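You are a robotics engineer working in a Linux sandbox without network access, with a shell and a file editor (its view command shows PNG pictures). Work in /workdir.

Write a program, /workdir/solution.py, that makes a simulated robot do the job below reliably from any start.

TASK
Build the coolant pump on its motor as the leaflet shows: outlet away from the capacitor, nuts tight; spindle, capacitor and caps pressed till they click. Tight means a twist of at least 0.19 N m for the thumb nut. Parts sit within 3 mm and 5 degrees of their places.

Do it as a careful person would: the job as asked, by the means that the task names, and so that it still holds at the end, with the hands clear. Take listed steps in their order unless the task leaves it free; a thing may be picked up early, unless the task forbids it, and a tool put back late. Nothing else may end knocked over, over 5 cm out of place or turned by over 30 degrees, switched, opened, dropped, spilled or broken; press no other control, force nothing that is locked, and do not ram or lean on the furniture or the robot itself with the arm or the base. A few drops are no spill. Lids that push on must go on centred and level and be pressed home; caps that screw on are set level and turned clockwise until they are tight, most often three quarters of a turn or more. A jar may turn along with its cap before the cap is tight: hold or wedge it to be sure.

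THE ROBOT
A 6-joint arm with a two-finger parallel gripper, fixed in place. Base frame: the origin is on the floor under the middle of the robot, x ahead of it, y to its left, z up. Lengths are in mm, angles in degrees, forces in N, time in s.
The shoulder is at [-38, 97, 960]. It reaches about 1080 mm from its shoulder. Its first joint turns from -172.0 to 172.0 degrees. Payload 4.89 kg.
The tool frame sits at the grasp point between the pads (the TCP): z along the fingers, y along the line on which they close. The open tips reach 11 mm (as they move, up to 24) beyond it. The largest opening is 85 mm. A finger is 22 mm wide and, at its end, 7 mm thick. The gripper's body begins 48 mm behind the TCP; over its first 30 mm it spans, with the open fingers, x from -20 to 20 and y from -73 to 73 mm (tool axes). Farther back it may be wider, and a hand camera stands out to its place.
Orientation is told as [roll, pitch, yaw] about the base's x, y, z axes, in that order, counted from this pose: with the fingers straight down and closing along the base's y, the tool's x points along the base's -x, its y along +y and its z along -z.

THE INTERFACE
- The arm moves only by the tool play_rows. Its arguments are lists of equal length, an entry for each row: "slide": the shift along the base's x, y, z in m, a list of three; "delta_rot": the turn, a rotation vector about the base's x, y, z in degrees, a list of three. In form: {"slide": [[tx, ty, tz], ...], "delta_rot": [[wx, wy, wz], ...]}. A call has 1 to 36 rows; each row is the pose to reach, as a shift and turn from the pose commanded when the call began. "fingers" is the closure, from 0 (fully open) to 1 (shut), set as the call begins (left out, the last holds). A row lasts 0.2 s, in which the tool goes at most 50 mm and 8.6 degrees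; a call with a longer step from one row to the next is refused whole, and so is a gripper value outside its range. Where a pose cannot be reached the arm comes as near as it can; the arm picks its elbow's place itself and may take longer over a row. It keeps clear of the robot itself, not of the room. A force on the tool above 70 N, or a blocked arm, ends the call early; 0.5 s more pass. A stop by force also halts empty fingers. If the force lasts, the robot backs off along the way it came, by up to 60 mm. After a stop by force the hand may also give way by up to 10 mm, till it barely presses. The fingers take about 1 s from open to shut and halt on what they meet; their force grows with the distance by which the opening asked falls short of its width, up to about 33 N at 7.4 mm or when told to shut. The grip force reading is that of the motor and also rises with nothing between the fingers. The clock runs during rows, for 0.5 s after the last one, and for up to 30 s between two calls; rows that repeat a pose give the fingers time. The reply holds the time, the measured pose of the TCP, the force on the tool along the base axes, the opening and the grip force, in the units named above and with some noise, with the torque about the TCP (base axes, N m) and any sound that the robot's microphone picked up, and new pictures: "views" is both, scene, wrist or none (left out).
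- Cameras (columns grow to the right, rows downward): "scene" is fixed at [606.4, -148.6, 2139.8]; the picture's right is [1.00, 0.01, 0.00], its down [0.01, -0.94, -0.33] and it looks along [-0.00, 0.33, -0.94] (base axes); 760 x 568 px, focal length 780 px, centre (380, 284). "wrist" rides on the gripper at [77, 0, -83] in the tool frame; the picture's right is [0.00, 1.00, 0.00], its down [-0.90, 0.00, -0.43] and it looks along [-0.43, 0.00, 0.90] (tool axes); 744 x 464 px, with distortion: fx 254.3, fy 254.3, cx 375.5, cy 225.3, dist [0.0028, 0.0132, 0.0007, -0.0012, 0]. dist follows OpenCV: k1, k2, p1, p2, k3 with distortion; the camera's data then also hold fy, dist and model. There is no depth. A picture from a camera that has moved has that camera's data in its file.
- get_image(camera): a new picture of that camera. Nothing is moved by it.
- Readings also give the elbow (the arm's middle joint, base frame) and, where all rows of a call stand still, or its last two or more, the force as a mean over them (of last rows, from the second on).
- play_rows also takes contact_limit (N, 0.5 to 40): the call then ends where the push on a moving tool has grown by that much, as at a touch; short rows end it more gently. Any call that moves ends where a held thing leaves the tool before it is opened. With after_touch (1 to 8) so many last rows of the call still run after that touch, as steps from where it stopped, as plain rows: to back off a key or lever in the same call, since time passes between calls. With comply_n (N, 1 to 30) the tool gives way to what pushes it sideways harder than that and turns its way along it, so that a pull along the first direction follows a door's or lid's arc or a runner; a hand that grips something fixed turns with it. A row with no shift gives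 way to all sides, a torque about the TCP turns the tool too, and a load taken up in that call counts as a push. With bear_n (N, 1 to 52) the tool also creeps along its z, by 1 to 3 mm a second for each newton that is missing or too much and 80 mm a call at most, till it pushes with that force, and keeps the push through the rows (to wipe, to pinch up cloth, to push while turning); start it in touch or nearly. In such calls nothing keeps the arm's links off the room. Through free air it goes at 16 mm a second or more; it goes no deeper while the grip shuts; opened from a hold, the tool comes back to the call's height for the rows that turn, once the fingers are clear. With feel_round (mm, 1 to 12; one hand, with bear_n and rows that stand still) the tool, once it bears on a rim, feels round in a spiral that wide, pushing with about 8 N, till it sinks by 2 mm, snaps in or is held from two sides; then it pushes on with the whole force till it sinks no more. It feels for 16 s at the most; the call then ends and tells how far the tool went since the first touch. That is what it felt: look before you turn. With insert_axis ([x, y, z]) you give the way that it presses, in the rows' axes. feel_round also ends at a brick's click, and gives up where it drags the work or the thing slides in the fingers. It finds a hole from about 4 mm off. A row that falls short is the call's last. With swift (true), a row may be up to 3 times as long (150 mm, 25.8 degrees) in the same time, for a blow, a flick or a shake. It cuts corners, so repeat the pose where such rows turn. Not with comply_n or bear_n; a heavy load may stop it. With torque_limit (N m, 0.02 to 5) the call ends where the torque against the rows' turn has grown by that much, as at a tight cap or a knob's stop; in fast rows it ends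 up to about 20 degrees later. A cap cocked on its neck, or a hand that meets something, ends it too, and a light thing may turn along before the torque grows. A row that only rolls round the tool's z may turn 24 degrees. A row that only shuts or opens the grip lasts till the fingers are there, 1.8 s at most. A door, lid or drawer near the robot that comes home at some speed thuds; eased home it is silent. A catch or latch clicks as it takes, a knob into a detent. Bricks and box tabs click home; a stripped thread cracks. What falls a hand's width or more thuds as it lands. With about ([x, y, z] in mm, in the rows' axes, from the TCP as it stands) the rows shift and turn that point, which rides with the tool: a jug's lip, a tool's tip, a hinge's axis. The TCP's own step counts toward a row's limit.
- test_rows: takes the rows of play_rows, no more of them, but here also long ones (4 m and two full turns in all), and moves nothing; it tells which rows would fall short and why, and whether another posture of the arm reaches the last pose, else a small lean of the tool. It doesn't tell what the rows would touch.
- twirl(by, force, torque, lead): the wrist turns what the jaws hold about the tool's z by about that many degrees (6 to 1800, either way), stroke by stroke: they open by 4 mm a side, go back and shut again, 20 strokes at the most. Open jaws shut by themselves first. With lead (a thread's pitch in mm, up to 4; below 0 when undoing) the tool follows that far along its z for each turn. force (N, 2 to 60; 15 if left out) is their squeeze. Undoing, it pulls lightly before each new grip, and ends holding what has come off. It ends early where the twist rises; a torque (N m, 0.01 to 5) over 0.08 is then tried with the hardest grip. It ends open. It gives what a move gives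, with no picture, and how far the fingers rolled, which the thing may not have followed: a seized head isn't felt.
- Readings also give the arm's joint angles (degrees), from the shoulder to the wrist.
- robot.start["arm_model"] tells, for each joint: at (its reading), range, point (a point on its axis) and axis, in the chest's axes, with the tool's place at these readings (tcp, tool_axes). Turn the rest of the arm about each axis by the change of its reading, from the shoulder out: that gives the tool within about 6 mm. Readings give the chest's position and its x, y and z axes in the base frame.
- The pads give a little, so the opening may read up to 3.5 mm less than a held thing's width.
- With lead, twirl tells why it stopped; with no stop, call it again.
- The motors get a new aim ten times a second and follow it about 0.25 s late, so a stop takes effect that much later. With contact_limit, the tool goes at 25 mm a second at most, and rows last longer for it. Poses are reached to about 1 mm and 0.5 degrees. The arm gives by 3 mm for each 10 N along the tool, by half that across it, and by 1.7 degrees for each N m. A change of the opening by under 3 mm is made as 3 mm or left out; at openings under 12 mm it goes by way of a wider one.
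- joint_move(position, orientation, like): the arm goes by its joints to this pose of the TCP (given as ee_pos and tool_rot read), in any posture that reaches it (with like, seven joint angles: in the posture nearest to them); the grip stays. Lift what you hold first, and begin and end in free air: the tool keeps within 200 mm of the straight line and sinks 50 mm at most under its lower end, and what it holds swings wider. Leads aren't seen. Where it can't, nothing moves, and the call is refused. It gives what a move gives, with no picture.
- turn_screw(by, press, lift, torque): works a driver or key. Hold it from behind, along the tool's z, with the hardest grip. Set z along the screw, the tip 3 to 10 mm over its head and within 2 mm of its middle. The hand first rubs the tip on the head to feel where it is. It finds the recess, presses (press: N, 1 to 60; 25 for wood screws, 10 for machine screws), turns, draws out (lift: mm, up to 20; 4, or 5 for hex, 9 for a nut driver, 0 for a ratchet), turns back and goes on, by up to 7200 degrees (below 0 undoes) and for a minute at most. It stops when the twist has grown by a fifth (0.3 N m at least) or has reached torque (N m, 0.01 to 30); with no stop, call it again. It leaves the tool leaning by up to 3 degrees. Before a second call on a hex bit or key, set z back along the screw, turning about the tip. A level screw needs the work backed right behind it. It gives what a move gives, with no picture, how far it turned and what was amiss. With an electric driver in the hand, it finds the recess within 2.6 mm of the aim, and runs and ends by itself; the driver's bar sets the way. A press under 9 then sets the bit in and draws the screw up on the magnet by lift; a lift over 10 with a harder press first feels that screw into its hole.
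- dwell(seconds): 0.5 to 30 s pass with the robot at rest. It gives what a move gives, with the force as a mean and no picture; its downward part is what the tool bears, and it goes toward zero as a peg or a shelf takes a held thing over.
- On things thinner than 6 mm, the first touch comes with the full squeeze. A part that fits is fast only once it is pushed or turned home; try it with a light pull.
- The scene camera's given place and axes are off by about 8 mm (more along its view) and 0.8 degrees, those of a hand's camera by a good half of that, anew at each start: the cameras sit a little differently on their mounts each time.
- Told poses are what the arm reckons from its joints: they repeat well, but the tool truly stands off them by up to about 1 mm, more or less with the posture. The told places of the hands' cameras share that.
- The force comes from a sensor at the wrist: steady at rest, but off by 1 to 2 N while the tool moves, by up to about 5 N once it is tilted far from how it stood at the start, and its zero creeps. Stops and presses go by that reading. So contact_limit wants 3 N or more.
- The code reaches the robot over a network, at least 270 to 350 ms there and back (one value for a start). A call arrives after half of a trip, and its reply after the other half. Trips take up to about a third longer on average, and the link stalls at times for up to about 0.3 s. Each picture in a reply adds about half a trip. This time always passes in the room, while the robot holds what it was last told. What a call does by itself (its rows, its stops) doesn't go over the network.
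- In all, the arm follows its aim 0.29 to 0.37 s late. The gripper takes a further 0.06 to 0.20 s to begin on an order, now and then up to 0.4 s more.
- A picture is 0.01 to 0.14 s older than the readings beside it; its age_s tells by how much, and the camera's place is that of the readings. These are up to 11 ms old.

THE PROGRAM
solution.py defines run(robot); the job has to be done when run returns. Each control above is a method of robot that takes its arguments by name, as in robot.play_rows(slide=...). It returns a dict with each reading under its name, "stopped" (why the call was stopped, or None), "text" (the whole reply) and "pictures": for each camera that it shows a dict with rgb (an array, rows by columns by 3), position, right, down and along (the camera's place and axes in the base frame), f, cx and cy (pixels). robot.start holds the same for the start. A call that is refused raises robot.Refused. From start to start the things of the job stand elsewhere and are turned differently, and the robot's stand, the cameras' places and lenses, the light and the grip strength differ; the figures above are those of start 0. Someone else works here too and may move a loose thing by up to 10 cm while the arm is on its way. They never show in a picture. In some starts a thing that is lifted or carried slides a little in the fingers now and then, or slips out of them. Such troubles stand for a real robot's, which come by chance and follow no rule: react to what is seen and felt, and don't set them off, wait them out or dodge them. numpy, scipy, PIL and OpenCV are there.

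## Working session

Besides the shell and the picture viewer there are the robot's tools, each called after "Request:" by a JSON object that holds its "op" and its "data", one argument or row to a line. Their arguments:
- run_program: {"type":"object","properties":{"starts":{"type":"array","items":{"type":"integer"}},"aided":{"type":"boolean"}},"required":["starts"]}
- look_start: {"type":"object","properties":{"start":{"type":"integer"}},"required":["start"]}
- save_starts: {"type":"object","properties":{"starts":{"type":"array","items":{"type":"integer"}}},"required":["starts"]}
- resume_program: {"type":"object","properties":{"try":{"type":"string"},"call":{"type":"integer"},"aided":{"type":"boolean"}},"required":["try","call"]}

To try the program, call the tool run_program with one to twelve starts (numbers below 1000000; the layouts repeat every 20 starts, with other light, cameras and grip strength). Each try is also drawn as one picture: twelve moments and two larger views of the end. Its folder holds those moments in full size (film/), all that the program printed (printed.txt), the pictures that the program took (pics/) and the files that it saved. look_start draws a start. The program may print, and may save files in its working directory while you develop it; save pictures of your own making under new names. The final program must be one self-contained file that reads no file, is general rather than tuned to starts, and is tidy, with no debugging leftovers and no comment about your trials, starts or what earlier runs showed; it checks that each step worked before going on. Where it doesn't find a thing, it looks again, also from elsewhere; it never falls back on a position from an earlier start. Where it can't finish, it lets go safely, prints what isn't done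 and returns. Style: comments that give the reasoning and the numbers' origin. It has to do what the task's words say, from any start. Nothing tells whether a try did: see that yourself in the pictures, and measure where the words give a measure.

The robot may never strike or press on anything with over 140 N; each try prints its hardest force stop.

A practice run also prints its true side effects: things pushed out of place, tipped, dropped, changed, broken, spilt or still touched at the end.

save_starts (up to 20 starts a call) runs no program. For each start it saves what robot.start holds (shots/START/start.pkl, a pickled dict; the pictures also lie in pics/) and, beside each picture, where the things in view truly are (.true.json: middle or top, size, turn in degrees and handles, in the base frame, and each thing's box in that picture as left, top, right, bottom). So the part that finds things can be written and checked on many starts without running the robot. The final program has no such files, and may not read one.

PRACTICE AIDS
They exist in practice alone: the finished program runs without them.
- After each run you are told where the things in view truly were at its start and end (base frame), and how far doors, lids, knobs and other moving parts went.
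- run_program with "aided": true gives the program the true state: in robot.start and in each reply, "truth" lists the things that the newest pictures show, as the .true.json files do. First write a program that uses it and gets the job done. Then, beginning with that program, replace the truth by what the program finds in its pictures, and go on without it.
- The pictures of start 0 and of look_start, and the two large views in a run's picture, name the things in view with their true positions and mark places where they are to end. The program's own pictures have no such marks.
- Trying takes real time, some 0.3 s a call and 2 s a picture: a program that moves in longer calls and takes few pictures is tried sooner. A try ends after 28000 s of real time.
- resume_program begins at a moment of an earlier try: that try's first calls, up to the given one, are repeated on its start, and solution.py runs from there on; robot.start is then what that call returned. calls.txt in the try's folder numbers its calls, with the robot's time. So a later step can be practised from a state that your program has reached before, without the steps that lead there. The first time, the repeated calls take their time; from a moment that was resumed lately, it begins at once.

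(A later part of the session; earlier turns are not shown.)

```bash
cd /workdir; cat src/i_job.py
```

```text
# ---------------------------------------------------------------------------
# The job
# ---------------------------------------------------------------------------

LOOSE, PUSH, CLICK, THREAD = range(4)       # kinds of fit


class Step:
    """A part and its place on the pump. Heights are those of the part's foot over the bench: it enters at entry,
    is let go at release and is home at seat. Where it needs a push, the fingertips give that, opened by tips."""

    def __init__(self, shape, fit, entry, seat, at=(0, 0), release=None, tips=0):
        self.shape, self.fit, self.entry, self.seat, self.at, self.tips = shape, fit, entry, seat, at, tips
        self.release = seat if release is None else release


SPINDLE_TOP = 134.3
# The leaflet's order. The first washer and the seal are let go where the fingers can follow no farther, and fall
# into place; a nut rests on the top of its stud.
STEPS = ([Step(CAN, LOOSE, FLANGE, 74.0, tips=40),
          Step(SPINDLE, CLICK, 83.4, 77.4),
          Step(WASHER, LOOSE, SPINDLE_TOP, 86.5, release=117.0),
          Step(IMPELLER, PUSH, SPINDLE_TOP, 89.5, tips=11),
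          Step(WASHER, LOOSE, SPINDLE_TOP, 125.8),
          Step(SEAL, LOOSE, SPINDLE_TOP, 110.0, release=128.5),
          Step(CASING, PUSH, STUD_TOP, FLANGE + 0.5)]
         + [Step(NUT, THREAD, STUD_TOP, FLANGE + LUG_TOP, at, release=152.0) for at in STUDS]
         + [Step(CAP, CLICK, FLANGE + PORT_TOP, 165.0, (x, 0)) for x in (0, OUTLET_X)]
         + [Step(CAPACITOR, CLICK, SOCKET_TOP, 80.0, (SOCKET_X, 0))])
# Where a part is offered again when it meets the rim. The fits have 0.7 to 1 mm of play.
PECKS = [0 * X] + [radius * level(a) for radius, turns in ((1.0, (0, 180, 90, 270)), (1.7, range(45, 405, 60)))
                   for a in turns]


class Fitter(Handler):
    def __init__(self, robot):
        super().__init__(robot)
        self.bench.wanted = [step.shape for step in STEPS]
        self.built = MOTOR          # the pump with the parts that are done
        self.offered = False        # whether the step's part may be in its place on the pump
        self.entered = False        # whether it was felt to go into that place
        self.fast = False           # whether it was felt to come home

    def expect(self, step, height):
        """Reckon with the step's part on the pump, at that height; None takes it off again."""
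        solids = [] if height is None else [solid.shifted(*step.at, height) for solid in step.shape.solids]
        self.bench.pump.shape = Shape("pump", self.built.solids + solids, is_round=False)

    def place(self, step, height, spin=0.0):
        """The pose of the step's part at that height over its seat."""
        return self.bench.pump.pose @ shift(*step.at, height) @ turn(spin * Z)

    def foot(self, part):
        """The height over the bench of a part that has that pose in the tool frame."""
        return (inverse(self.bench.pump.pose) @ self.arm.pose @ part)[2, 3]

    def spins(self, step, grip, width, things, least):
        """The turns of the part about its axis that leave the hand room at the pump, each with its cost."""
        found = {}
        for spin in range(0, 360, 15) if step.shape.is_round or not width else (0,):
            low, high = (self.place(step, z, spin) @ grip for z in (step.release + 3, self.ceiling - BENCH + 45))
            room = self.clearance(low, width, things, loaded=False)
            if room.min() > least and self.arm.reaches(high):
                found[spin] = crowding(room) + 2 * max(-room.min(), 0) + self.twist(low) / 400
        return found

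    def direct_grip(self, step, part):
        """The best grip with which the part can go straight to the pump, as (cost, grip). The two long parts can
        be fitted with a slanted one."""
        things, width = self.bench.others(part), opening(part.shape)
        found = self.grips(part, span({SPINDLE: 30, CAPACITOR: 55}.get(part.shape, 0), 5))
        found = [(cost + more, grip) for cost, grip, _ in found[:8]
                 for more in self.spins(step, grip, width, things, 0).values()]
        return min(found, key=lambda entry: entry[0], default=(np.inf, None))

    def fetch(self, step):
        """Get the part into the hand so that it can be fitted. One that lies on its side, upside down, cramped or
        at the end of the arm's reach is first set down better, turned by a right angle at a time."""
        part = None
        for moves in range(6):
            part = self.find(step.shape, part)
            cost, grip = self.direct_grip(step, part)
            # A grip costs about 1 for each thing that the fingers come close to, and 3 for a slant.
            found = [(cost - 3, grip, None, None)]
            rests = {goal: extra for goal, extra in RESTS.items() if goal < lean(part.pose) + 45}
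            rests = SPINDLE_RESTS if step.shape is SPINDLE else rests
            for goal, extra in rests.items() if cost > 4.5 + 2 * moves else ():
                if extra < min(entry[0] for entry in found):
                    found += [(c + extra, *rest, goal) for c, *rest in self.grips(part, span(180, 5), goal)[:1]]
            cost, grip, tilt, goal = min(found, key=lambda entry: entry[0])
            if cost == np.inf:
                self.drag(part)
                continue
            self.pick(part, grip)
            if goal is None:
                return
            part = self.set_down(tilt, goal)
        raise Trouble(f"the {step.shape.name} could not be set upright")

    def hover(self, step, grip, width):
        """Bring the hand to where the part, held by grip(), is 10 mm over its entry. The pump may be moved at any
        time, so it is found again from above everything, and from there. Gives the part's spin."""
        bench, spin, barred = self.bench, None, set()
        for _ in range(10):
            things = bench.others(bench.pump) + [Thing(self.built, bench.pump.pose, 1)]
            spins = self.spins(step, grip(), width, things, -1.5)
            if spin not in spins.keys() - barred:
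                spin = min(spins.keys() - barred, key=spins.get, default=None)
            if spin is None:
                raise Trouble("there is no room for the hand at the pump")
            T, before = self.place(step, step.entry + 10, spin) @ grip(), bench.pump.pose
            near = norm((T - self.arm.aim)[:2, 3]) < 60 and norm(turn_between(T, self.arm.aim)) < 20
            views = self.looks([T if near else moved(T, max(self.ceiling - self.lowest(T), 30) * Z)])
            if not views:
                barred.add(spin)
                continue
            if self.held:
                self.check_hold(views[0])
            bench.follow_pump(views)
            if near and norm((bench.pump.pose - before)[:3, 3]) < 3:
                return spin
        raise Trouble("the hand did not get to its place over the pump")

    def insert(self, step):
        """Lower the held part into its place, as far as a grip can push it, and let go."""
        arm, held = self.arm, self.held
        self.offered, arm.clicked = True, False
        spin = self.hover(step, lambda: inverse(held.pose), opening(step.shape))
        push = 14 if step.fit in (PUSH, CLICK) else 4       # the pads hold about 20 N along the part
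        inside = max(step.entry - 3.5, step.release + 0.7)
        for peck in PECKS:
            arm.settle(moved(self.place(step, step.entry + 4, spin), peck) @ inverse(held.pose))
            for height, row in ((max(step.entry - 4, step.release), 1.0), (step.release, 2.0)):
                way = height - push / STIFFNESS - (inverse(self.bench.pump.pose) @ arm.aim @ held.pose)[2, 3]
                touched = way < -0.1 and arm.slide(moved(arm.aim, way * Z), row, contact_limit=push)
                log('lower', touched, self.foot(held.pose), arm.force, 'off', (inverse(self.place(step, 0)) @ arm.pose @ held.pose)[:2, 3], arm.clicked)
                if touched:
                    break
            if self.foot(held.pose) < inside or arm.clicked:
                break
        else:
            raise Trouble(f"the {step.shape.name} does not go in")
        self.entered = True
        self.expect(step, self.foot(held.pose) if step.fit in (PUSH, CLICK) else step.seat)
        if step.shape is NUT:
            self.tighten()
        if step.shape is SEAL:
            arm.slide(moved(arm.aim, 0.7 * Z))
        self.let_go(max(arm.width, opening(step.shape) - 2))

    def tighten(self):
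        """Turn the nut between the fingers till it is tight. The studs have a pitch of 1.25 mm, and a nut goes down
        by 8 mm. The twist asked for lies above the task's 0.19 N m by twice the noise of its reading."""
        for _ in range(5):
            stop = self.arm.call("twirl", by=1440, torque=0.25, lead=1.25, force=20)
            log('twirl', stop, self.arm.reply['fingers rolled'], self.foot(np.eye(4)), self.arm.reply['moment'])
            if stop:
                break
        self.fast = "rose to the torque" in stop

    def retighten(self, step, nut):
        """Take hold of a nut that is on its stud, and tighten it."""
        grip, height = straight_grip(nut), nut.pose[2, 3] - self.bench.pump.pose[2, 3]
        self.arm.set_fingers(opening(NUT))
        spin = self.hover(step, lambda: grip, opening(NUT))
        if self.arm.slide(self.place(step, height, spin) @ grip, 3.0, contact_limit=4):
            raise Trouble("the fingers met something beside the nut")
        self.tighten()
        self.let_go(self.arm.width)

    def press(self, step):
        """Push the part home with the fingertips, harder and harder. Push fits take up to 45 N."""
        arm = self.arm
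        grip = shift(z=step.shape.height + fingertip(step.tips)) @ DOWN
        arm.set_fingers(step.tips)
        spin = self.hover(step, lambda: grip, step.tips)
        zero, arm.clicked = arm.force[2], False
        # If the tips meet nothing, the part is not there.
        self.offered = arm.slide(self.place(step, step.seat - 6, spin) @ grip, 2.0, contact_limit=4)
        for _ in range(16 if self.offered else 0):
            force, height = arm.force[2] - zero, self.foot(inverse(grip))
            log('push', force, height, arm.width, arm.clicked)
            # A part that clicks lies only 1 mm higher before it does; without the sound, only the full force tells.
            self.fast = -3 < height - step.seat < 1.7 and force > (50 if step.fit == CLICK else 20)
            if self.fast or step.fit == CLICK and arm.clicked or force > 50 or height < step.seat - 4:
                break
            # The arm's give turns each mm into 2 to 3.3 N, so the push stays well under the robot's stop at 70 N.
            arm.slide(moved(arm.aim, -np.clip((53 - force) / 3.3, 1, 4) * Z), 2.0)
        self.expect(step, self.foot(inverse(grip)) if self.offered else None)
        arm.slide(moved(arm.pose, 2 * Z), 5.0)
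        # Under the push, open tips may have closed in on the spindle.
        self.let_go(step.tips and step.tips + 9)

    def centre_seal(self):
        """The seal is as wide as the can's flange under it, so closing the fingers on both, along the pump's
        two axes, slides it off the lip on which it has caught."""
        arm = self.arm
        arm.set_fingers(CAN.grip + 16)
        for spin in (0, 90):
            low = [self.bench.pump.pose @ shift(z=FLANGE + 3 + fingertip(CAN.grip)) @ turn((spin + half) * Z) @ DOWN
                   for half in (0, 180)]
            T = min(low, key=self.twist)
            self.goto(moved(T, 55 * Z))
            if arm.slide(T, 3.0, contact_limit=4):
                raise Trouble("the fingers met something beside the seal")
            arm.set_fingers(CAN.grip - 1)
            self.let_go(CAN.grip + 16)
        self.fast = True

    def locate(self, step):
        """The step's part as two pictures show it on the pump, from the side and from above, or None."""
        bench, shape = self.bench, step.shape
        for _ in range(3):
            top = apply(self.place(step, max(step.entry + shape.height, bench.pump.shape.height) + 45), 0 * Z)
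            yaw = lean_and_yaw(self.arm.aim)[1] if tilt_of(self.arm.aim) < 10 else self.facing(top)
            views = [self.look(self.arm.within_reach(pointing_down(yaw, top) @ shift(*offset)))
                     for offset in ((0, 20, 0), (-70, -20, 0))]
            before = bench.pump.pose
            bench.follow_pump(views)
            if norm((bench.pump.pose - before)[:3, 3]) < 3:
                break
        others = [Thing(self.built, bench.pump.pose)]
        poses = [self.place(step, z) for z in np.arange(step.seat, step.entry + 4, 3.0)]
        aside = span(8 if shape is SEAL else 2, 1)
        poses = [T for _, T in search(shape, poses, grid(aside, aside, span(1, 1)), views, others)[:3]]
        if shape is SEAL:       # the can under it has edges just like its own, so it is sought by its colour too
            poses.append(max((moved(self.place(step, step.seat + z), (x, y, 0))
                              for x, y, z in grid(span(10, 2), span(10, 2), (0, 3, 7))),
                             key=lambda T: own_colour(shape, T, views, others)))
        poses += [refine(shape, T, views, (1, 1, 2, 2, 2, 1), (3, 2, 1.5, 1.5), others=others) for T in poses]
        part = Thing(shape, max(poses, key=lambda T: match(shape, T, views, others)[1] + (shape is SEAL)
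                                * 500 * own_colour(shape, T, views, others)))
        part.share, colour = match(shape, part.pose, views, others)[0], own_colour(shape, part.pose, views, others)
        log('locate', (inverse(self.place(step, step.seat)) @ part.pose)[:3, 3], lean(part.pose), part.share, colour)
        # Colour tells most parts from the pump: an empty place shows none of theirs, while a washer in the can's shadow
        # may show as little as a third. Those that are grey like the pump have to be felt as well, in any case.
        there = colour > 0.15 if self.entered else colour > 0.3 and part.share > 0.2
        self.expect(step, part.pose[2, 3] - bench.pump.pose[2, 3] if there else None)
        return part if there else None

    def finish(self, step, part):
        """Do what the part on the pump still needs. True if that is nothing."""
        off = (inverse(self.place(step, step.seat)) @ part.pose)[:3, 3]
        # In shares of the 3 mm and 5 degrees that are allowed. Pictures tell that to about a third, and touch better.
        astray = max(norm(off[:2]) / 3, abs(off[2]) / 3, lean(part.pose) / 5)
        if astray < (1.4 if self.fast or step.fit == CLICK and self.arm.clicked else 0.75 * (step.fit == LOOSE)):
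            return True
        if step.shape is WASHER:        # it is on the spindle; if it has stuck there, the next part takes it along
            return True
        if step.shape is SEAL:
            self.centre_seal()
        elif step.shape is NUT:
            self.retighten(step, part)
        else:
            self.press(step)
        return False

    def recover(self, step, again):
        """Get clear of whatever has gone wrong, set down what is still held, and look at everything anew.
        If that has failed once, the looking comes first."""
        if not self.gripping:
            if self.held:
                self.fell = np.r_[apply(self.arm.pose @ self.held.pose, step.shape.middle)[:2], BENCH]
            self.held = None
            self.arm.set_fingers(self.arm.width + 4)
        self.retreat()
        if self.held:
            if again:
                self.survey(step.shape)
            self.set_down(self.grasp_tilt)
        self.survey(step.shape)

    def do(self, step):
        """Fit one part, and see that it is in its place."""
        self.offered = self.entered = self.fast = False
        self.fell, self.missed = None, []
        troubles, mends, lost = 0, 0, int(self.bench.pump is None)
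        while troubles < 10 and mends < 5:
            try:
                if lost:
                    self.recover(step, lost > 1)
                    lost = 0
                elif self.held:
                    self.insert(step)
                elif self.offered and (part := self.locate(step)):
                    if self.finish(step, part):
                        self.expect(step, step.seat)
                        self.built = self.bench.pump.shape
                        self.bench.wanted.remove(step.shape)
                        return
                    mends += 1
                else:
                    if self.entered:
                        print(f"{step.shape.name}: it is not in its place on the pump")
                    troubles += self.offered
                    self.offered = self.entered = self.fast = False
                    self.fetch(step)
            except (Trouble, ValueError) as trouble:        # a ValueError: pictures that left nothing to fit
                print(f"{step.shape.name}: {trouble}")
                log('TROUBLE', repr(trouble))
                troubles, lost = troubles + 1, lost + 1
        raise Trouble(f"the {step.shape.name} could not be fitted")

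    def stand_clear(self):
        """Put down what is still held, on the mat if there is a way, and take the hand up out of the work."""
        arm = self.arm
        with contextlib.suppress(Trouble, ValueError):
            if self.gripping:
                self.retreat()
                self.set_down(self.grasp_tilt)
        with contextlib.suppress(Trouble):
            if self.gripping:
                arm.slide(moved(arm.aim, (BENCH - self.lowest(arm.aim) - 5) * Z), 3.0, contact_limit=3)
        with contextlib.suppress(Trouble):
            self.held = None
            arm.set_fingers(arm.width + 8)
            self.retreat()
            arm.slide(arm.within_reach(moved(arm.aim, max(SURVEY_HEIGHT - arm.aim[2, 3], 0) * Z)))


def run(robot):
    fitter = Fitter(robot)
    try:
        for step in STEPS:
            fitter.do(step)
        print("The pump is built.")
    except Exception as trouble:        # whatever it was, the hand is to let go safely
        print(f"Stopped: {trouble}. Not fitted: {', '.join(shape.name for shape in fitter.bench.wanted)}.")
    finally:
        fitter.stand_clear()
```

```bash
cd /workdir; cat src/h_handler.py
```

```text
# ---------------------------------------------------------------------------
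# Finding a part, picking it up and setting it down
# ---------------------------------------------------------------------------

# How far the tool may tilt about the line on which it closes before the hand meets the bench: with the camera
# underneath, and with the camera on top. Between the two, a part can be turned by a right angle in one move.
TILTS = (-41.0, 59.0)
TIGHT = -1.2        # the least gap round a grip; a thing's doubt of 1 mm may be used up, as the hand feels its way
# The leans at which a part may be set down, and what each costs. From 12 and 100 degrees it tips over by itself.
RESTS = {0: 0.0, 12: 0.8, 90: 5.0, 100: 5.7, 180: 10.0}
# The spindle does not stay standing, and lying on the mat it cannot be taken steeply enough to go between the studs.
# So it is leant on the edge of a board, which it then crosses 34 mm from its foot.
RAMP = 74
SPINDLE_RESTS = {RAMP: 4.0, 93: 10.0}
TIP_PLACES = grid(span(9, 1.5), (0,), np.arange(-9, 3, 0.5))       # of the pads' ends, from the middle of a band


def opening(shape):
    """A part's place is known to about 1.5 mm; this leaves 3.7 mm on either side."""
    return shape.grip + 7.4


def tilt_of(T):
    return float(np.degrees(np.arctan2(T[2, 0], -T[2, 2])))


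def straight_grip(part):
    """The tool's pose in the part's frame, coming along its axis. Only on a post can the tips go under its foot."""
    shape = part.shape
    tips = shape.tips if part.stock else max(shape.tips, 0.7)
    return shift(0, shape.offset, tips + fingertip(shape.grip)) @ DOWN


def slanted_grip(part, spun, band, slant, rest, things):
    """The same for a tool that leans against the part's axis, and how deep the band then lies in the pads: as deep as
    the things round it allow, and the ground in the orientation rest, in which it is to be set down. The pads keep
    1.2 mm off those unless the part is thin."""
    shape, tips = part.shape, TIP_PLACES
    frame = spun @ shift(0, shape.offset, np.mean(band)) @ turn(slant * Y)
    line = apply(turn(-slant * Y), np.outer(np.linspace(*band, 7) - np.mean(band), Z)) - tips[:, None]
    depth = np.minimum(11 - np.abs(line[..., 0]), line[..., 2]).clip(-1, 5).mean(1)
    sides = np.outer((-1, 1), (opening(shape) / 2, opening(shape) / 2 + 7.5)).ravel()
    pads = apply(frame, tips[:, None] + grid(span(11, 5.5), sides, (0, 9))).reshape(-1, 3)
    room = apply(part.pose, pads)[:, 2] - BENCH
    if rest is not None:
        room = np.minimum(room, apply(rest @ inverse(spun), pads)[:, 2] - apply(rest, shape.hull)[:, 2].min())
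    for thing in things:
        T = inverse(thing.pose) @ part.pose
        for solid in thing.shape.solids:
            if solid.distance(apply(T, [frame[:3, 3]]))[0] < opening(shape) / 2 + 30:
                room = np.minimum(room, solid.distance(apply(T, pads)) - thing.doubt + 1)
    room = room.reshape(len(tips), -1).min(1)
    depth[room < (-0.1 if shape.thin else 1.2)] = -np.inf
    best = np.argmax(depth + np.minimum(room, 5) / 10 + (tips[:, 2] - np.abs(tips[:, 0])) / 50)
    return frame @ shift(*tips[best]) @ shift(z=fingertip(shape.grip)) @ DOWN, depth[best]


class Handler(Scout):
    def __init__(self, robot):
        super().__init__(robot)
        self.grasp = None       # the held part's pose in the tool frame when the fingers closed
        self.grasp_tilt = 0.0   # the tool's tilt then; at that tilt the part can rest again
        self.missed = []        # tool poses at which a grip has failed
        self.fell = None        # the spot of the mat over which the part in hand was lost

    def inspect(self, part):
        """Look closely at a part, and put what is there in its stead. Gives that, or None."""
        bench, views = self.bench, self.close_views(part)
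        # Whatever else was taken to be right there may be a second guess at the same thing.
        bench.parts = [other for other in bench.parts if other is not part
                       and norm((other.middle - part.middle)[:2]) > (3 if other.stock else 0.8 * part.shape.radius)]
        if part.stock and bench.confirm_stock(part, views):
            bench.parts.append(part)
            return part
        alike = [shape for shape in dict.fromkeys(bench.wanted) if shape.looks_like(part.shape)]
        found = bench.identify(alike, part.middle, views, bench.others())
        if not part.stock and not (found and found.sure):
            wider = bench.identify(alike, part.middle, views, bench.others(), 30, toppled=part.shape.radius > 40)
            found = max(filter(None, [found, wider]), key=lambda thing: thing.evidence, default=None)
        if found and found.shape is CAP and abs(lean(found.pose) - 90) < 40:     # from above, its ends look alike
            bench.parts.append(found)
            ends = self.close_views(found, ends=True)
            bench.parts.remove(found)
            found = bench.identify([CAP], found.middle, ends, bench.others(), 6)
        bench.parts += [found] if found else []
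        # This also finds neighbours that have come since the survey, and a part that was moved a little way.
        bench.find_parts(views, part.middle, 70 if found else 130)
        return found

    def leads(self, shape, first):
        """Things that may be a part of that shape, each place once: those that are known, and then whatever is
        turned up by ever slower searches."""
        bench, seen = self.bench, []

        def fresh(things, most):
            for _ in range(most):
                # What lies over 1020 mm out is beyond every grip.
                left = [thing for thing in things() if all(norm(thing.middle - place) > 6 for place in seen)
                        and norm(self.arm.outward(thing.middle)) < 1020]
                if left:
                    seen.append(left[0].middle)
                    yield left[0]

        def known():
            return sorted([part for part in bench.parts + bench.stock() if part.shape is shape],
                          key=lambda part: (part is not first, not (part.sure or part.stock), part not in bench.parts,
                                            norm(part.middle - bench.pump.middle)))

        def alike(sure):
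            return [part for part in bench.parts
                    if part.shape.looks_like(shape) and not part.stock and part.sure == sure]

        def combed(views, centre, half, count):
            yield from fresh(known, 4)
            yield from fresh(bench.comb(shape, views, centre, half, count).copy, 3)

        yield from fresh(known, 6)
        if not self.overview:
            self.survey(shape)
            yield from fresh(known, 6)
        yield from fresh(lambda: alike(False), 4)
        if self.fell is not None:
            views = self.close_views(Thing(shape, resting(shape, np.eye(4), self.fell)))
            bench.find_parts(views, self.fell, 130)
            yield from combed(views, self.fell, 130, 6)
        yield from combed(self.pump_views(), bench.pump.middle, 150, 8)
        yield from combed(self.overview, *bench.whole(), 20)
        yield from fresh(lambda: alike(True), 6)
        views = self.tour((420, 570, 720, 860), 14, BENCH + 190)
        bench.find_all(views, shape)
        yield from combed(views, *bench.whole(), 20)

    def find(self, shape, first=None):
        """A loose part of that shape, as seen from close by. One that fits the pictures badly, or at which two grips
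        have failed, may be a mistake, and is only taken if there is no other."""
        doubtful = []
        for lead in self.leads(shape, first):
            part = self.inspect(lead)
            if part and part.shape is shape:
                misses = sum(norm(T[:3, 3] - part.middle) < shape.radius + 25 for T in self.missed)
                if misses < 2 and (part.sure or part.stock or lead is first):
                    return part
                doubtful.append((misses - part.evidence / shape.radius, part))
        for _, lead in sorted(doubtful, key=lambda entry: entry[0]):
            if (part := self.inspect(lead)) and part.shape is shape:
                return part
        raise Trouble(f"no {shape.name} is to be seen")

    def grips(self, part, slants, goal=None):
        """The grips that leave room, as (cost, grip, tilt), the best first. At that tilt of the tool, the part
        leans by the goal; with no goal it is not set down."""
        things, shape, found = self.bench.others(part), part.shape, []
        level_spin = heading(apply(inverse(pose(part.pose[:3, :3], 0)), Z))
        bands = shape.bands[:1 if goal in (None, RAMP) else None]
        for spin, slant, band in itertools.product(level_spin + np.arange(0, 360, 12), slants, bands):
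            spun = turn(spin * Z)
            T = part.pose @ spun @ turn(slant * Y) @ DOWN
            tilts = [tilt_of(T)] + ([] if goal is None else [slant + goal * np.sign(tilt_of(T) - slant + 1e-6)])
            if abs(T[2, 1]) > 0.42 or min(tilts) < TILTS[0] or max(tilts) > TILTS[1]:
                continue
            if goal is None and slant == 0 and lean(part.pose) < 20:
                grip, depth = spun @ straight_grip(part), 5.0
            else:
                rest = None if goal is None else turn((tilts[1] - slant) * Y)
                grip, depth = slanted_grip(part, spun, band, slant, rest, things)
                if depth <= 0 or distance_to(shape.solids, inverse(grip), hand_points(round(shape.grip))[0]).min() < -1:
                    continue
            T = part.pose @ grip
            room = self.clearance(T, opening(shape), things, loaded=False)
            if room.min() > TIGHT and self.arm.reaches(moved(T, 50 * way_out(T))):
                again = sum(norm((T - M)[:3, 3]) < 12 and angle(T[:3, 0], M[:3, 0]) < 40 for M in self.missed)
                cost = (crowding(room) + 2 * max(0.5 - room.min(), 0) + (5 - depth) / 2 + 3 * max(1.5 - depth, 0)
                        + 4 * abs(T[2, 1]) + sum(max(tilt / most for most in TILTS) ** 4 for tilt in tilts)
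                        + (slant / 50) ** 2 * (goal is None or shape is not SPINDLE) + 2 * again + self.twist(T) / 400)
                found.append((cost, grip, None if goal is None else tilts[1]))
        return sorted(found, key=lambda entry: entry[0])

    def drag(self, part):
        """Where no grip has room, press on the part with the shut fingertips and draw it 40 mm into the open."""
        arm, things, found = self.arm, self.bench.others(part), []
        points = apply(part.pose, part.shape.core[0])
        top = points[np.argmax(points[:, 2] - np.linalg.norm((points - part.middle)[:, :2], axis=1) / 2)]
        for way, across in itertools.product(range(0, 360, 20), (0, 90, 180, 270)):
            T = pointing_down(way + across, top + fingertip(0) * Z)
            if all(self.clearance(moved(T, d * level(way)), 0, things).min() > 0 for d in (0, 20, 40)):
                cost = sum(crowding(gaps(points + d * level(way), np.zeros(len(points)), things)) for d in (5, 15, 30))
                cost += max(130 - self.bench.inside(top + 40 * level(way)), 0) / 30 + self.twist(T) / 200
                found.append((cost + across % 180 / 200, way, T))
        if not found:
            raise Trouble(f"there is no way to take hold of the {part.shape.name}")
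        _, way, T = min(found, key=lambda entry: entry[0])
        arm.set_fingers(0)
        self.goto(moved(T, 25 * Z))
        if arm.slide(moved(T, -6 * Z), 1.5, contact_limit=3):
            arm.slide(moved(arm.aim, -5 / STIFFNESS * Z))
            arm.slide(moved(arm.aim, 40 * level(way)), 3.0, contact_limit=15)
        self.overview, part.pose = None, moved(part.pose, 25 * level(way))
        self.retreat()
        arm.set_fingers(opening(part.shape))

    def pick(self, part, grip):
        arm, bench, shape = self.arm, self.bench, part.shape
        T = part.pose @ grip
        up, width = way_out(T), opening(shape)
        self.missed.append(T)
        arm.set_fingers(width)
        view = self.look(moved(T, 45 * up))
        share, evidence = match(shape, part.pose, [view], bench.others(part))
        if evidence > -np.inf and share < 0.45 * part.share:
            raise Trouble(f"the {shape.name} has been moved")
        arm.settle(moved(T, 32 * up))
        sink = 3.5 if shape.thin and not part.stock else 0.0
        if arm.slide(moved(T, -sink * up), 2.0 if sink else 3.0, contact_limit=4):
            if (arm.pose - T)[:3, 3] @ up > 2.5:
                raise Trouble(f"the fingers met something beside the {shape.name}")
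            arm.slide(moved(arm.aim, (fingertip(shape.grip) - fingertip(width) - 0.3) * up))     # closing tips advance
        arm.set_fingers(0)
        self.overview = None
        if not -4.5 < arm.width - shape.grip < 2.5:
            self.let_go(width)
            raise Trouble(f"the fingers did not close on the {shape.name}")
        # The pads centre the part between them and square it; along them it stays where it lay.
        error = inverse(arm.pose) @ T
        self.grasp = shift(error[0, 3], 0, error[2, 3]) @ turn(turn_between(np.eye(4), error) * Y) @ inverse(grip)
        self.held, self.grasp_tilt = Thing(shape, self.grasp), tilt_of(T)
        bench.parts = [other for other in bench.parts if other is not part]
        if arm.slide(moved(arm.aim, 45 * up), 5.0, last={"views": "wrist"}, contact_limit=25):
            arm.slide(T, 3.0, contact_limit=30)
            self.let_go(width)
            raise Trouble(f"the {shape.name} is caught on something")
        self.missed.pop()
        self.check_hold(self.view())

    @property
    def gripping(self):
        """The pads give, so the opening reads up to 3.5 mm under a part's width."""
        return bool(self.held) and -4.5 < self.arm.width - self.held.shape.grip < 2.5

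    def check_hold(self, view):
        """See how the part sits in the fingers. One picture tells that it has slid or turned along the pads, but
        not well enough to fit it so: it then has to be set down and taken again."""
        held, view.held = self.held, None
        shape, axes = held.shape, view.tool[:3, :3]
        if not self.gripping:
            raise Trouble(f"the {shape.name} is not in the fingers")

        def fitted(T, spread):
            T = refine(shape, T, [view], spread, (3, 2, 1.5, 1.5), axes)
            return match(shape, T, [view])[0], T

        held.share, T = fitted(view.tool @ self.grasp, (0.6, 0.2, 0.3, 0, 0.5, 1))
        pads, down = shift(z=fingertip(shape.grip) - 4), -way_out(view.tool)
        turned = [view.tool @ pads @ turn(a * Y) @ inverse(pads) @ self.grasp for a in span(24, 4)]
        slides = grid(np.arange(-3, 14, 0.6), (-1, 0, 1)) @ [down, np.cross(down, axes[:, 1])]
        share, slid = max((fitted(S, (0.6, 0.2, 0.6, 0, 2, 1)) for _, S in search(shape, turned, slides, [view])[:4]),
                          key=lambda fit: fit[0])
        log('slide', share - held.share)
        # The pads' own edges look like the thin grey spindle's, so it takes more to tell that this has slid.
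        firm = share - held.share < (0.35 if shape is SPINDLE else 0.14)
        view.held = Thing(shape, T if firm else slid)
        held.pose = inverse(view.tool) @ view.held.pose
        if not firm:
            self.grasp = held.pose
            raise Trouble(f"the {shape.name} has slid in the fingers")

    def let_go(self, width, **last):
        """Open the fingers to that width and draw them away."""
        arm = self.arm
        arm.set_fingers(width)
        self.held = None
        arm.slide(moved(arm.aim, 45 * way_out(arm.aim)), 6.0, **last)

    def free_places(self, tilt):
        """Tool poses with that tilt at which the held part rests on a free spot of the mat, the best first."""
        bench, held, things = self.bench, self.held, self.bench.others()
        plan = Plan(*bench.whole(), 15)
        inside = ndimage.distance_transform_edt(np.pad(plan.within(bench.outline), 1))[1:-1, 1:-1] * plan.cell
        spots, inside = plan.xy[inside > 60], inside[inside > 60]
        spots = np.c_[spots, np.full(len(spots), BENCH)]
        room = np.min([thing.distance(spots + 5 * Z) for thing in things], 0) - held.shape.radius
        # 580 mm out, the arm can tilt the tool every way. A part that is dropped near the edge rolls off the bench.
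        costs = (((np.linalg.norm(self.arm.outward(spots), axis=1) - 580) / 130) ** 2 - np.minimum(room, 70) / 25
                 + np.linalg.norm(spots - self.arm.aim[:3, 3], axis=1) / 250 + np.maximum(130 - inside, 0) / 30
                 + 100 * (room < 12))
        found = []
        while costs.min() < min((cost for cost, _ in found), default=50):
            k = costs.argmin()
            for yaw in range(0, 360, 30):
                T = turn(yaw * Z) @ turn(tilt * Y) @ DOWN
                T = resting(held.shape, T @ held.pose, spots[k]) @ inverse(held.pose)
                # The fingertips may reach a little under a thin part; then it is they that come to rest.
                room = self.clearance(moved(T, 4 * Z), opening(held.shape), things, loaded=False)
                if room.min() > 0 and self.arm.reaches(moved(T, 70 * Z)):
                    found.append((costs[k] + 2 * crowding(room[1:]), T))
            costs[np.linalg.norm(spots - spots[k], axis=1) < 35] = np.inf
        return [T for _, T in sorted(found, key=lambda entry: entry[0])]

    def ramps(self, tilt):
        """The same for the spindle that is to lean on a board, with room for the grip that takes it from there."""
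        held, things, found = self.held, self.bench.others(), []
        for board in self.bench.boards:
            corners = apply(board.pose, board.shape.solids[0].corners()[[0, 2, 6, 4]])
            for (a, b), k in itertools.product(zip(corners, np.roll(corners, 1, 0)), np.linspace(0.1, 0.9, 7)):
                inward, T = unit(board.pose[:3, 3] - (a + b) / 2), turn(tilt * Y) @ DOWN
                T = turn((heading(inward) - heading((T @ held.pose)[:3, 2])) * Z) @ T
                part = Thing(SPINDLE, resting(SPINDLE, T @ held.pose, a + k * (b - a) - 5 * inward))
                T, spot = part.pose @ inverse(held.pose), part.pose[:3, 3]
                room = self.clearance(T, opening(SPINDLE), things, loaded=False)
                hull = apply(part.pose, SPINDLE.hull)
                free = min(thing.distance(hull).min() for thing in things if thing is not board)
                if room.min() > 0 and free > 12 and self.bench.inside(spot) > 40 and self.arm.reaches(moved(T, 50 * Z)):
                    found += [(cost + crowding(room) + norm(spot - self.arm.aim[:3, 3]) / 400, T)
                              for cost, *_ in self.grips(part, (-25, 25))[:1]]
        return [T for _, T in sorted(found, key=lambda entry: entry[0])]

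    def set_down(self, tilt, goal=None):
        """Set the held part on the mat with the tool at that tilt. Gives it as a thing."""
        arm, bench, shape = self.arm, self.bench, self.held.shape
        for _ in range(4):
            T = next(iter(goal == RAMP and self.ramps(tilt) or self.free_places(tilt)), None)
            if T is None:
                break
            spot = np.r_[apply(T @ self.held.pose, shape.middle)[:2], BENCH]
            # Until the spot has proved free and within reach it counts as taken, so that a new try goes elsewhere.
            taken = Thing(Shape("something", [Ring(shape.radius, 0, 40)]), shift(*spot))
            bench.parts.append(taken)
            view = self.look(moved(T, 50 * Z))
            ground = grid(*[span(shape.radius + 8, 2)] * 2, (0,))
            ground = spot + ground[np.linalg.norm(ground, axis=1) < shape.radius + 8]
            u, v = view.project(ground[view.shows(ground)]).round().astype(int).T
            if np.sum((view.colours[v, u] != MAT) & view.free(bench.boards)[v, u]) > 25:
                continue
            if arm.slide(moved(T, 20 * Z), 5.0, contact_limit=5):
                raise Trouble(f"the {shape.name} met something on its way down")
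            if not arm.slide(moved(T, -14 * Z), 1.5, contact_limit=3):
                raise Trouble(f"the {shape.name} did not come to rest on the mat")
            part = Thing(shape, resting(shape, arm.pose @ self.held.pose, spot), 3.0)
            arm.slide(moved(arm.aim, 0.5 * Z))
            self.let_go(opening(shape))
            bench.parts[bench.parts.index(taken)] = part
            return part
        raise Trouble(f"there is no room to set the {shape.name} down")
```

```bash
cd /workdir; cat src/a_head.py src/f_arm.py src/g_scout.py
```

```text
"""Builds the coolant pump on its motor in the leaflet's order: magnet can, spindle, washer, impeller, washer, seal,
casing with its outlet away from the capacitor, four thumb nuts crosswise, two port caps and the capacitor.

Everything is found with the wrist camera, by fitting the edges of simple solids to its pictures. A tour over the bench
gives a rough plan of it, and pictures of the motor from six sides calibrate the camera. Then each part is
  1. looked at from close by, and set upright on the mat first if it lies so that it cannot be fitted,
  2. picked up, and checked for how it sits in the fingers,
  3. lowered by touch into its place on the pump, which is found anew each time,
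  4. pushed till it clicks or turned till it is tight, and looked at in its place.
After any mishap the hand draws back and sets down what it holds, the bench is surveyed again and the step begins anew.

Lengths are in mm, angles in degrees and forces in N; poses are 4 x 4 matrices in the base frame.
"""
import contextlib
import functools
import itertools

import cv2
import numpy as np
from scipy import ndimage
from scipy.spatial.transform import Rotation


# ---------------------------------------------------------------------------
# The arm
# ---------------------------------------------------------------------------

DOWN = np.diag([-1.0, 1.0, -1.0, 1.0])      # the tool's axes at roll, pitch and yaw 0
OPEN = 85.0
STIFFNESS = 2.6     # N for each mm that the arm gives along the tool


class Trouble(Exception):
    """A step did not work; it may be tried again."""


class NoWay(Trouble):
    """A move was not begun, as it would leave the arm's reach or meet something."""


def pointing_down(yaw, place=(0, 0, 0)):
    return shift(*place) @ turn(yaw * Z) @ DOWN


def lean_and_yaw(T):
    """Splits the tool's orientation into a lean (a level rotation vector) after a yaw."""
    swing = unit(np.cross(-Z, T[:3, 2])) * angle(-Z, T[:3, 2])
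    return swing, heading(-(turn(-swing) @ T)[:3, 0])


class Kinematics:
    """The arm's joints, to tell beforehand what it reaches and where its links will be."""

    def __init__(self, start):
        model = start["arm_model"]
        chest = pose(np.array(start["chest axes"]).T, start["chest position"])
        self.real = [i for i, axis in enumerate(model["axis"]) if norm(axis) > 0.5]
        self.points = apply(chest, model["point"])[self.real]
        self.axes = unit(np.array(model["axis"])[self.real] @ chest[:3, :3].T)
        self.zero = np.array(model["at"], float)[self.real]
        self.tool = chest @ pose(np.array(model["tool_axes"]).T, model["tcp"])
        # With the upper arm leaning back by over 17 degrees, or the elbow bent by over 157, the arm meets the robot's
        # body. The model is good to 6 mm, which a nearly straight elbow turns into 14 degrees.
        self.limits = np.array(model["range"], float)[self.real] + (6, -6)
        self.limits[1, 0], self.limits[2] = -14.5, (15.0, 154.0)

    def forward(self, q):
        T, points, axes = np.eye(4), [], []
        for point, axis, change in zip(self.points, self.axes, q - self.zero):
            points.append(T[:3, :3] @ point + T[:3, 3])
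            axes.append(T[:3, :3] @ axis)
            step = turn(axis * change)
            step[:3, 3] = point - step[:3, :3] @ point
            T = T @ step
        return T @ self.tool, np.array(points), np.array(axes)

    def excess(self, q):
        """How far the joints are out of their ranges."""
        return float(np.max(np.maximum(np.maximum(self.limits[:, 0] - q, q - self.limits[:, 1]), 0)))

    def solve(self, T, q=None, leeway=0.0):
        """Joint angles for the pose, near q or else in the arm's working posture; None if one of them is out of
        its range by more than the leeway."""
        free = q is None
        if free:
            first = self.zero[0] + wrap(heading(T[:3, 3] - self.points[0]) - heading(self.tool[:3, 3] - self.points[0]))
            q = np.array([first, 30.0, 80.0, 110.0, 90.0, wrap(first - lean_and_yaw(T)[1])])
        for _ in range(25):
            now, points, axes = self.forward(q)
            error = np.r_[T[:3, 3] - now[:3, 3], 300 * cv2.Rodrigues(T[:3, :3] @ now[:3, :3].T)[0].ravel()]
            if norm(error) < 0.3:
                q = np.r_[q[:5], wrap(q[5]) if free else q[5]]
                return q if self.excess(q) <= leeway else None
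            J = np.c_[np.cross(axes, now[:3, 3] - points), 300 * axes].T
            step = np.degrees(np.linalg.solve(J.T @ J + 25 * np.eye(6), J.T @ error))
            q = q + step * min(1.0, 25 / np.abs(step).max())
        return None

    def links(self, q):
        """Centres and radii of balls that hold the forearm, the three wrist joints and the gripper's base."""
        T, points, _ = self.forward(q)
        base, wrist = apply(T, [(0, 0, -112), (0, 0, -242)])
        chain = [(base, wrist, 42, 1.2), (wrist, points[4], 50, 1.25), (points[4], points[3], 50, 1.2),
                 (points[3], points[2], 52, 0.8)]
        balls = [(a + k * (b - a), radius) for a, b, radius, beyond in chain for k in np.linspace(0, beyond, 8)]
        return np.array([c for c, _ in balls]), np.array([r for _, r in balls], float)


class Arm:
    """Plays rows. They count from the pose that was last commanded, so that pose is kept here as aim."""

    def __init__(self, robot):
        self.robot, self.reply = robot, robot.start
        self.kinematics = Kinematics(robot.start)
        self.aim = self.pose
        self.clicked = False        # set when a click is heard

    @property
    def pose(self):
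        rotation = Rotation.from_euler("xyz", self.reply["tool_rot"], degrees=True).as_matrix()
        return pose(rotation, self.reply["ee_pos"]) @ DOWN

    @property
    def width(self):
        return float(self.reply["gripper_width"])

    @property
    def force(self):
        return np.array(self.reply.get("mean force", self.reply["wrist_force"]), float)

    @property
    def joints(self):
        return np.array(self.reply["joint angles"], float)[self.kinematics.real]

    def reaches(self, T):
        return self.kinematics.solve(T) is not None

    def outward(self, place):
        """The level way from the first joint's axis to that place."""
        return (place - self.kinematics.points[0]) * (1, 1, 0)

    def within_reach(self, T):
        """The pose, brought towards the middle of the arm's reach (600 mm out) by as much as it takes."""
        out = self.outward(T[:3, 3])
        way = unit(out) * np.sign(600 - norm(out))
        return next((P for P in (moved(T, d * way) for d in range(0, 200, 10)) if self.reaches(P)), T)

    def call(self, control, **arguments):
        """Any control; the aim is then taken to be where the tool is. Gives the reason of a stop, or ""."""
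        try:
            self.reply = getattr(self.robot, control)(**arguments)
        except self.robot.Refused as refusal:
            raise Trouble(f"a move was refused: {refusal}") from None
        self.aim = self.pose
        heard = [line for line in self.reply["text"].splitlines() if line.startswith("heard")]
        self.clicked |= any("snap" in line or "click" in line for line in heard)
        if "left the tool" in (self.reply["stopped"] or ""):
            raise Trouble("the part slipped out of the fingers")
        return self.reply["stopped"] or ""

    def play(self, poses, **options):
        """One call of rows. True if a touch ended it."""
        start = self.aim
        stop = self.call("play_rows", slide=[((T - start)[:3, 3] / 1000).tolist() for T in poses],
                         delta_rot=[turn_between(start, T).tolist() for T in poses], **options)
        if "as much as was asked" in stop:
            # The commanded pose stays on the rows' line, at the point that the tool got to.
            line = [blend(A, B, k) for A, B in zip([start] + poses, poses) for k in np.linspace(0, 1, 30)]
            self.aim = min(line, key=lambda T: norm((T - self.pose)[:3, 3]) + norm(turn_between(T, self.pose)))
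            return True
        if stop or "out of reach" in self.reply["text"]:
            raise Trouble("the arm did not get there: " + (stop or "out of reach"))
        self.aim = poses[-1]
        return False

    def follow(self, poses, last=None, **options):
        """Any number of rows, ending at rest, with the further options last for the last call. True at a touch."""
        # A row may go 50 mm and 8.6 degrees. Two more rows at the end let the arm catch up with its aim.
        corners = [self.aim] + poses + poses[-1:] * 2
        poses = [T for A, B in zip(corners, corners[1:]) for T in steps_between(A, B, 49, 8.5)]
        while poses:
            # A call has 36 rows at most, and a rotation vector tells no more than half a turn.
            turned = np.cumsum([norm(turn_between(A, B)) for A, B in zip([self.aim] + poses, poses[:36])])
            count = int(np.sum(turned < 170))
            rows, poses = poses[:count], poses[count:]
            if self.play(rows, **options, **({} if poses else last or {})):
                return True
        return False

    def slide(self, T, step=10.0, **options):
        """Go straight to the pose in rows of so many mm."""
        return self.follow(steps_between(self.aim, T, step, 4.0), **options)

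    def settle(self, T):
        """Go to a pose close by, in free air. The arm keeps within 0.6 mm of its aim; beyond that the aim as
        reckoned here has drifted, and is set right."""
        for _ in range(2):
            self.slide(T, 3.0)
            if norm((self.pose - T)[:3, 3]) < 0.8 and norm(turn_between(self.pose, T)) < 0.4:
                return
            self.aim = blend(self.aim, self.pose, 0.8)
        self.slide(T, 3.0)

    def set_fingers(self, width, **options):
        self.play([self.aim] * 3, fingers=float(np.clip(1 - width / OPEN, 0, 1)), **options)

    def route(self, corners):
        """Eased rows from corner to corner, as a list of legs of (pose, joints); None if it leaves the reach.
        The tool turns the way round that keeps the last joint in its range."""
        q, legs, leeway = self.joints, [], self.kinematics.excess(self.joints) + 3
        for A, B in zip(corners, corners[1:]):
            goal = self.kinematics.solve(B)
            if goal is None:
                return None
            (lean_a, yaw_a), (lean_b, yaw_b) = lean_and_yaw(A), lean_and_yaw(B)
            about = (goal[0] - goal[5]) - (q[0] - q[5])
            spin, way = about + wrap(yaw_b - yaw_a - about), (B - A)[:3, 3]
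            # Easing makes the longest row 1.57 times the mean one.
            nearest = min(norm(self.outward(A[:3, 3])), norm(self.outward(B[:3, 3])), 480)
            count = int(np.ceil(max(norm(way) / 27, (abs(spin) + norm(lean_b - lean_a)) / 5.2, 2)))
            legs.append([])
            for k in (1 - np.cos(np.pi * np.arange(1, count + 1) / count)) / 2:
                out = self.outward(A[:3, 3] + k * way)
                place = A[:3, 3] + k * way + unit(out) * max(nearest - norm(out), 0)       # round the robot's body
                T = moved(turn(lean_a + k * (lean_b - lean_a)) @ pointing_down(yaw_a + k * spin), place)
                q = self.kinematics.solve(T, q, leeway)
                if q is None:
                    return None
                legs[-1].append((T, q))
        return legs


# ---------------------------------------------------------------------------
# Moving about over the bench and looking at it
# ---------------------------------------------------------------------------

COMFORT = 12.0                  # a gap beyond which more room is of no use


def gaps(points, room, things):
    """How near the points come to the bench and to each solid of the things, less the room that they need."""
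    found = [(points[:, 2] - room).min() - BENCH]
    for thing in things:
        near = np.linalg.norm(points - thing.middle, axis=1) - room < thing.shape.radius + thing.doubt + 2 * COMFORT
        if near.any():
            local = apply(inverse(thing.pose), points[near])
            found += [(solid.distance(local) - room[near]).min() - thing.doubt for solid in thing.shape.solids]
    return np.array(found)


def crowding(found):
    return float(np.sum(np.maximum(1 - found / COMFORT, 0) ** 2))


def way_out(T):
    """The steepest way up that runs along the pads."""
    return unit(Z - T[2, 1] * T[:3, 1])


class Scout:
    """Moves the hand in free air, and keeps the picture of the bench up to date."""

    def __init__(self, robot):
        self.arm, self.bench = Arm(robot), Bench()
        self.lens = Lens(robot.start["pictures"]["wrist"])
        self.base = self.arm.kinematics.points[0] * (1, 1, 0)
        self.held = None            # the part in the hand; its pose is in the tool frame
        self.calibrated = False
        self.overview = None        # the pictures of the last survey, as long as nothing has been handled since

    def facing(self, place):
        """The yaw at which the last joint is in the middle of its range, and the camera on the robot's side."""
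        return heading(place - self.base)

    def twist(self, T):
        """How far the tool's yaw is from that."""
        return abs(wrap(lean_and_yaw(T)[1] - self.facing(T[:3, 3])))

    def body(self, T, width, joints=None, loaded=True):
        """Points on the hand at pose T, on the links behind it and on what it holds, and the room that each needs."""
        points, room = hand_points(round(width))
        pieces = [(apply(T, points), room)]
        if joints is not None:
            pieces.append(self.arm.kinematics.links(joints))
        if self.held and loaded:
            pieces.append((apply(T @ self.held.pose, self.held.shape.hull), np.zeros(len(self.held.shape.hull))))
        return np.vstack([p for p, _ in pieces]), np.concatenate([room for _, room in pieces])

    def clearance(self, T, width, things, loaded=True):
        """The gaps round the arm with the tool at T; one far below 0 if it does not reach there."""
        joints = self.arm.kinematics.solve(T)
        return np.array([-1e3]) if joints is None else gaps(*self.body(T, width, joints, loaded), things)

    @property
    def ceiling(self):
        """The level above which nothing is met that someone could have moved into the way."""
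        return BENCH + self.bench.pump.shape.height + 20 if self.bench.leaflet else SURVEY_HEIGHT - 30

    def lowest(self, T):
        return self.body(T, self.arm.width)[0][:, 2].min()

    def lowered(self, rows, floor):
        """The rows of a way, let down towards the floor till the hand is 45 mm over the mat or 20 mm over a thing,
        with 30 mm more round the pump. The less a part falls if it slips out, the less far it rolls."""
        pump, heights = self.bench.pump, []
        things = self.bench.others(pump) + [Thing(pump.shape, pump.pose, 30.0)]
        for P, joints in rows:
            points, room = self.body(P, self.arm.width, joints)
            heights.append(P[2, 3])
            for z in np.arange(P[2, 3] - 10, floor, -10):
                found = gaps(points + (z - P[2, 3]) * Z, room, things)
                if found[0] < 45 or found.min() < 20 or not self.arm.reaches(moved(P, (z - P[2, 3]) * Z)):
                    break
                heights[-1] = z
        # Each row stays as high as its neighbours, so that the way between them is clear too.
        poses = [moved(P, min(z - P[2, 3], 0) * Z) for (P, _), z in zip(rows, ndimage.maximum_filter1d(heights, 3))]
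        return [B for A, B in zip([self.arm.aim] + poses, poses[:-1]) if norm(A - B) > 0.05] + [rows[-1][0]]

    def goto(self, T, **last):
        """Go to a pose in free air: straight if it is near, else up, over everything and down.
        Under the ceiling the hand goes slowly and stops at a touch."""
        arm, start, things = self.arm, self.arm.aim, self.bench.others()
        over = max(self.ceiling + P[2, 3] - self.lowest(P) for P in (start, T))
        ways = [[start, T]] if norm((T - start)[:2, 3]) < 130 and norm(turn_between(start, T)) < 20 else []
        ways += [[start, *(arm.within_reach(moved(P, max(over + more - P[2, 3], 0) * Z)) for P in (start, T)), T]
                 for more in (2, 50, 100)]
        for corners in ways:
            legs = arm.route([A for A, B in zip(corners, corners[1:]) if norm(A - B) > 0.01] + [T])
            if legs is not None:
                # The first leg leads away from whatever the hand is at, and only has to come no nearer to it.
                least = [min(gaps(*self.body(start, arm.width, arm.joints), things).min() - 1, 2)] + [2] * 2
                if all(gaps(*self.body(P, arm.width, q), things).min() > gap
                       for leg, gap in zip(legs, least) for P, q in leg):
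                    break
        else:
            raise NoWay("there is no clear way for the arm")
        rows, fast, slow = sum(legs, []), [], []
        for P in self.lowered(rows, min(start[2, 3], T[2, 3])) if self.held and legs[1:] else [P for P, _ in rows]:
            way = (P - (fast[-1] if fast else start))[:3, 3]
            rising = not self.held and way[2] > norm(way[:2]) - 1e-6 and P[2, 3] < over
            (fast if not slow and (rising or self.lowest(P) > self.ceiling - 15) else slow).append(P)
        if fast or not slow:
            arm.follow(fast or [T], last=None if slow else last)
        if slow and arm.follow(slow, last=last, contact_limit=10):
            raise Trouble("the hand touched something on its way")

    def retreat(self):
        """Draw the hand out of whatever it is at and, if it is empty, up to the ceiling."""
        arm = self.arm
        for way, most in ((way_out(arm.aim), 45), (Z, 0 if self.held else np.inf)):
            rise = min(self.ceiling - self.lowest(arm.aim), most)
            if rise > 1 and arm.slide(arm.within_reach(moved(arm.aim, rise * way)), 5.0, contact_limit=15):
                raise Trouble("the hand touched something on its way up")

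    def view(self):
        """The picture that came with the last reply."""
        view = View(self.arm.reply, self.lens)
        if self.held:
            view.held = Thing(self.held.shape, view.tool @ self.held.pose)
        return view

    def look(self, T):
        self.goto(T, views="wrist")
        return self.view()

    def looks(self, poses):
        """Pictures from those of the poses to which there is a way."""
        views = []
        for T in poses:
            with contextlib.suppress(NoWay):
                views.append(self.look(T))
        return views

    def tour(self, radii=(480, 720), apart=22, height=SURVEY_HEIGHT):
        """Pictures from stations so many degrees apart on arcs about the robot, wherever the mat is under them."""
        first = self.facing(self.arm.aim[:3, 3])
        stations = [pointing_down(a, self.base + radius * level(a) + height * Z)
                    for a in first + span(110, apart) for radius in radii]
        stations, views = [T for T in stations if self.arm.reaches(T)], []
        margin = 50 if self.held else -50       # a part is not carried out over the floor
        while useful := [k for k, T in enumerate(stations) if self.bench.inside(T[:3, 3]) > margin]:
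            views += self.looks([stations.pop(min(useful, key=lambda k: norm(stations[k] - self.arm.aim)))])
            if views and not self.bench.leaflet:        # the first tour also has to find the mat
                if self.bench.outline is None:
                    self.lens.balance(views[-1:])
                self.bench.find_mat(views)
        if self.bench.outline is None or len(views) < 3:
            raise Trouble("the bench is not seen")
        return views

    def pump_views(self):
        """Pictures of the pump from six sides."""
        over = apply(self.bench.pump.pose, (self.bench.pump.shape.height + 56) * Z)
        poses = [shift(*over) @ turn((self.facing(over) + yaw) * Z) @ turn(tilt * Y) @ DOWN
                 for yaw, tilt in ((-95, 0), (-35, -25), (10, 25), (55, -25), (115, 0), (10, 0))]
        return self.looks(T for T in poses if self.clearance(T, self.arm.width, self.bench.large).min() > COMFORT)

    def calibrate(self):
        """Fit the camera's mount together with the motor's pose."""
        pump, mount = self.bench.pump, self.lens.mount
        for _ in range(3):
            over = apply(pump.pose, (STUD_TOP + 96) * Z)
            self.bench.follow_pump([self.look(pointing_down(self.facing(over), over))], least=0.2)
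            views = self.pump_views()
            T = refine(pump.shape, pump.pose, views, (8, 8, 2, 0, 0, 3), (12, 10, 8, 6, 4, 3, 2, 1.5, 1.5),
                       calibrate=True)
            # Each picture has to agree, or the motor was moved between two of them.
            if len(views) > 3 and min(match(pump.shape, T, [view])[0] for view in views) > 0.4:
                pump.pose, self.calibrated = T, True
                return
            self.lens.mount = mount
        raise Trouble("the camera could not be calibrated on the motor")

    def survey(self, missing):
        """Find everything anew; a part of the missing shape may be anywhere."""
        bench, views = self.bench, self.tour()
        bench.boards, bench.parts = [], []
        bench.find_pump(views, not self.calibrated)
        bench.find_boards(views)
        bench.find_leaflet(views, self.base)
        if not self.calibrated:
            self.calibrate()
            bench.find_mat(views)
            bench.find_boards(views)
            bench.find_leaflet(views, self.base)
        bench.find_all(views, missing)
        self.overview = views

    def close_views(self, thing, ends=False):
        """Three pictures of a thing from as near as there is room for: two from the sides, one from above it.
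        With ends, the first two look at the ends of a lying thing, from 45 degrees."""
        things, top = self.bench.others(), np.r_[thing.middle[:2], apply(thing.pose, thing.shape.hull)[:, 2].max()]
        probe, aside, choices = apply(thing.pose, thing.shape.hull[::7]), 135 if ends else 55, []
        for height, yaw in itertools.product(np.array((35, 70, 120, 180)) + thing.shape.radius, span(150, 30)):
            over = pointing_down(self.facing(top) + yaw, top)
            cost = height / 60 + abs(yaw) / 200 + 5 * ends * abs(over[:3, 0] @ thing.pose[:3, 2])
            if cost < min((c for c, _ in choices), default=np.inf):
                poses = []
                for offset in ((-35, -aside, -height), (-35, aside, -height), (0, 0, -height)):
                    wish = over @ shift(*offset)
                    poses.append(self.arm.within_reach(wish))
                    eye = (poses[-1] @ self.lens.mount)[:3, 3]
                    hidden = np.any([other.hides(probe, eye) for other in things if other is not thing], 0)
                    gap = self.clearance(poses[-1], self.arm.width, things).min()
                    cost += norm(wish - poses[-1]) / 60 + 3 * np.mean(hidden) + 100 * (gap < COMFORT)
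                choices.append((cost, poses))
        return self.looks(min(choices, key=lambda choice: choice[0])[1])
```

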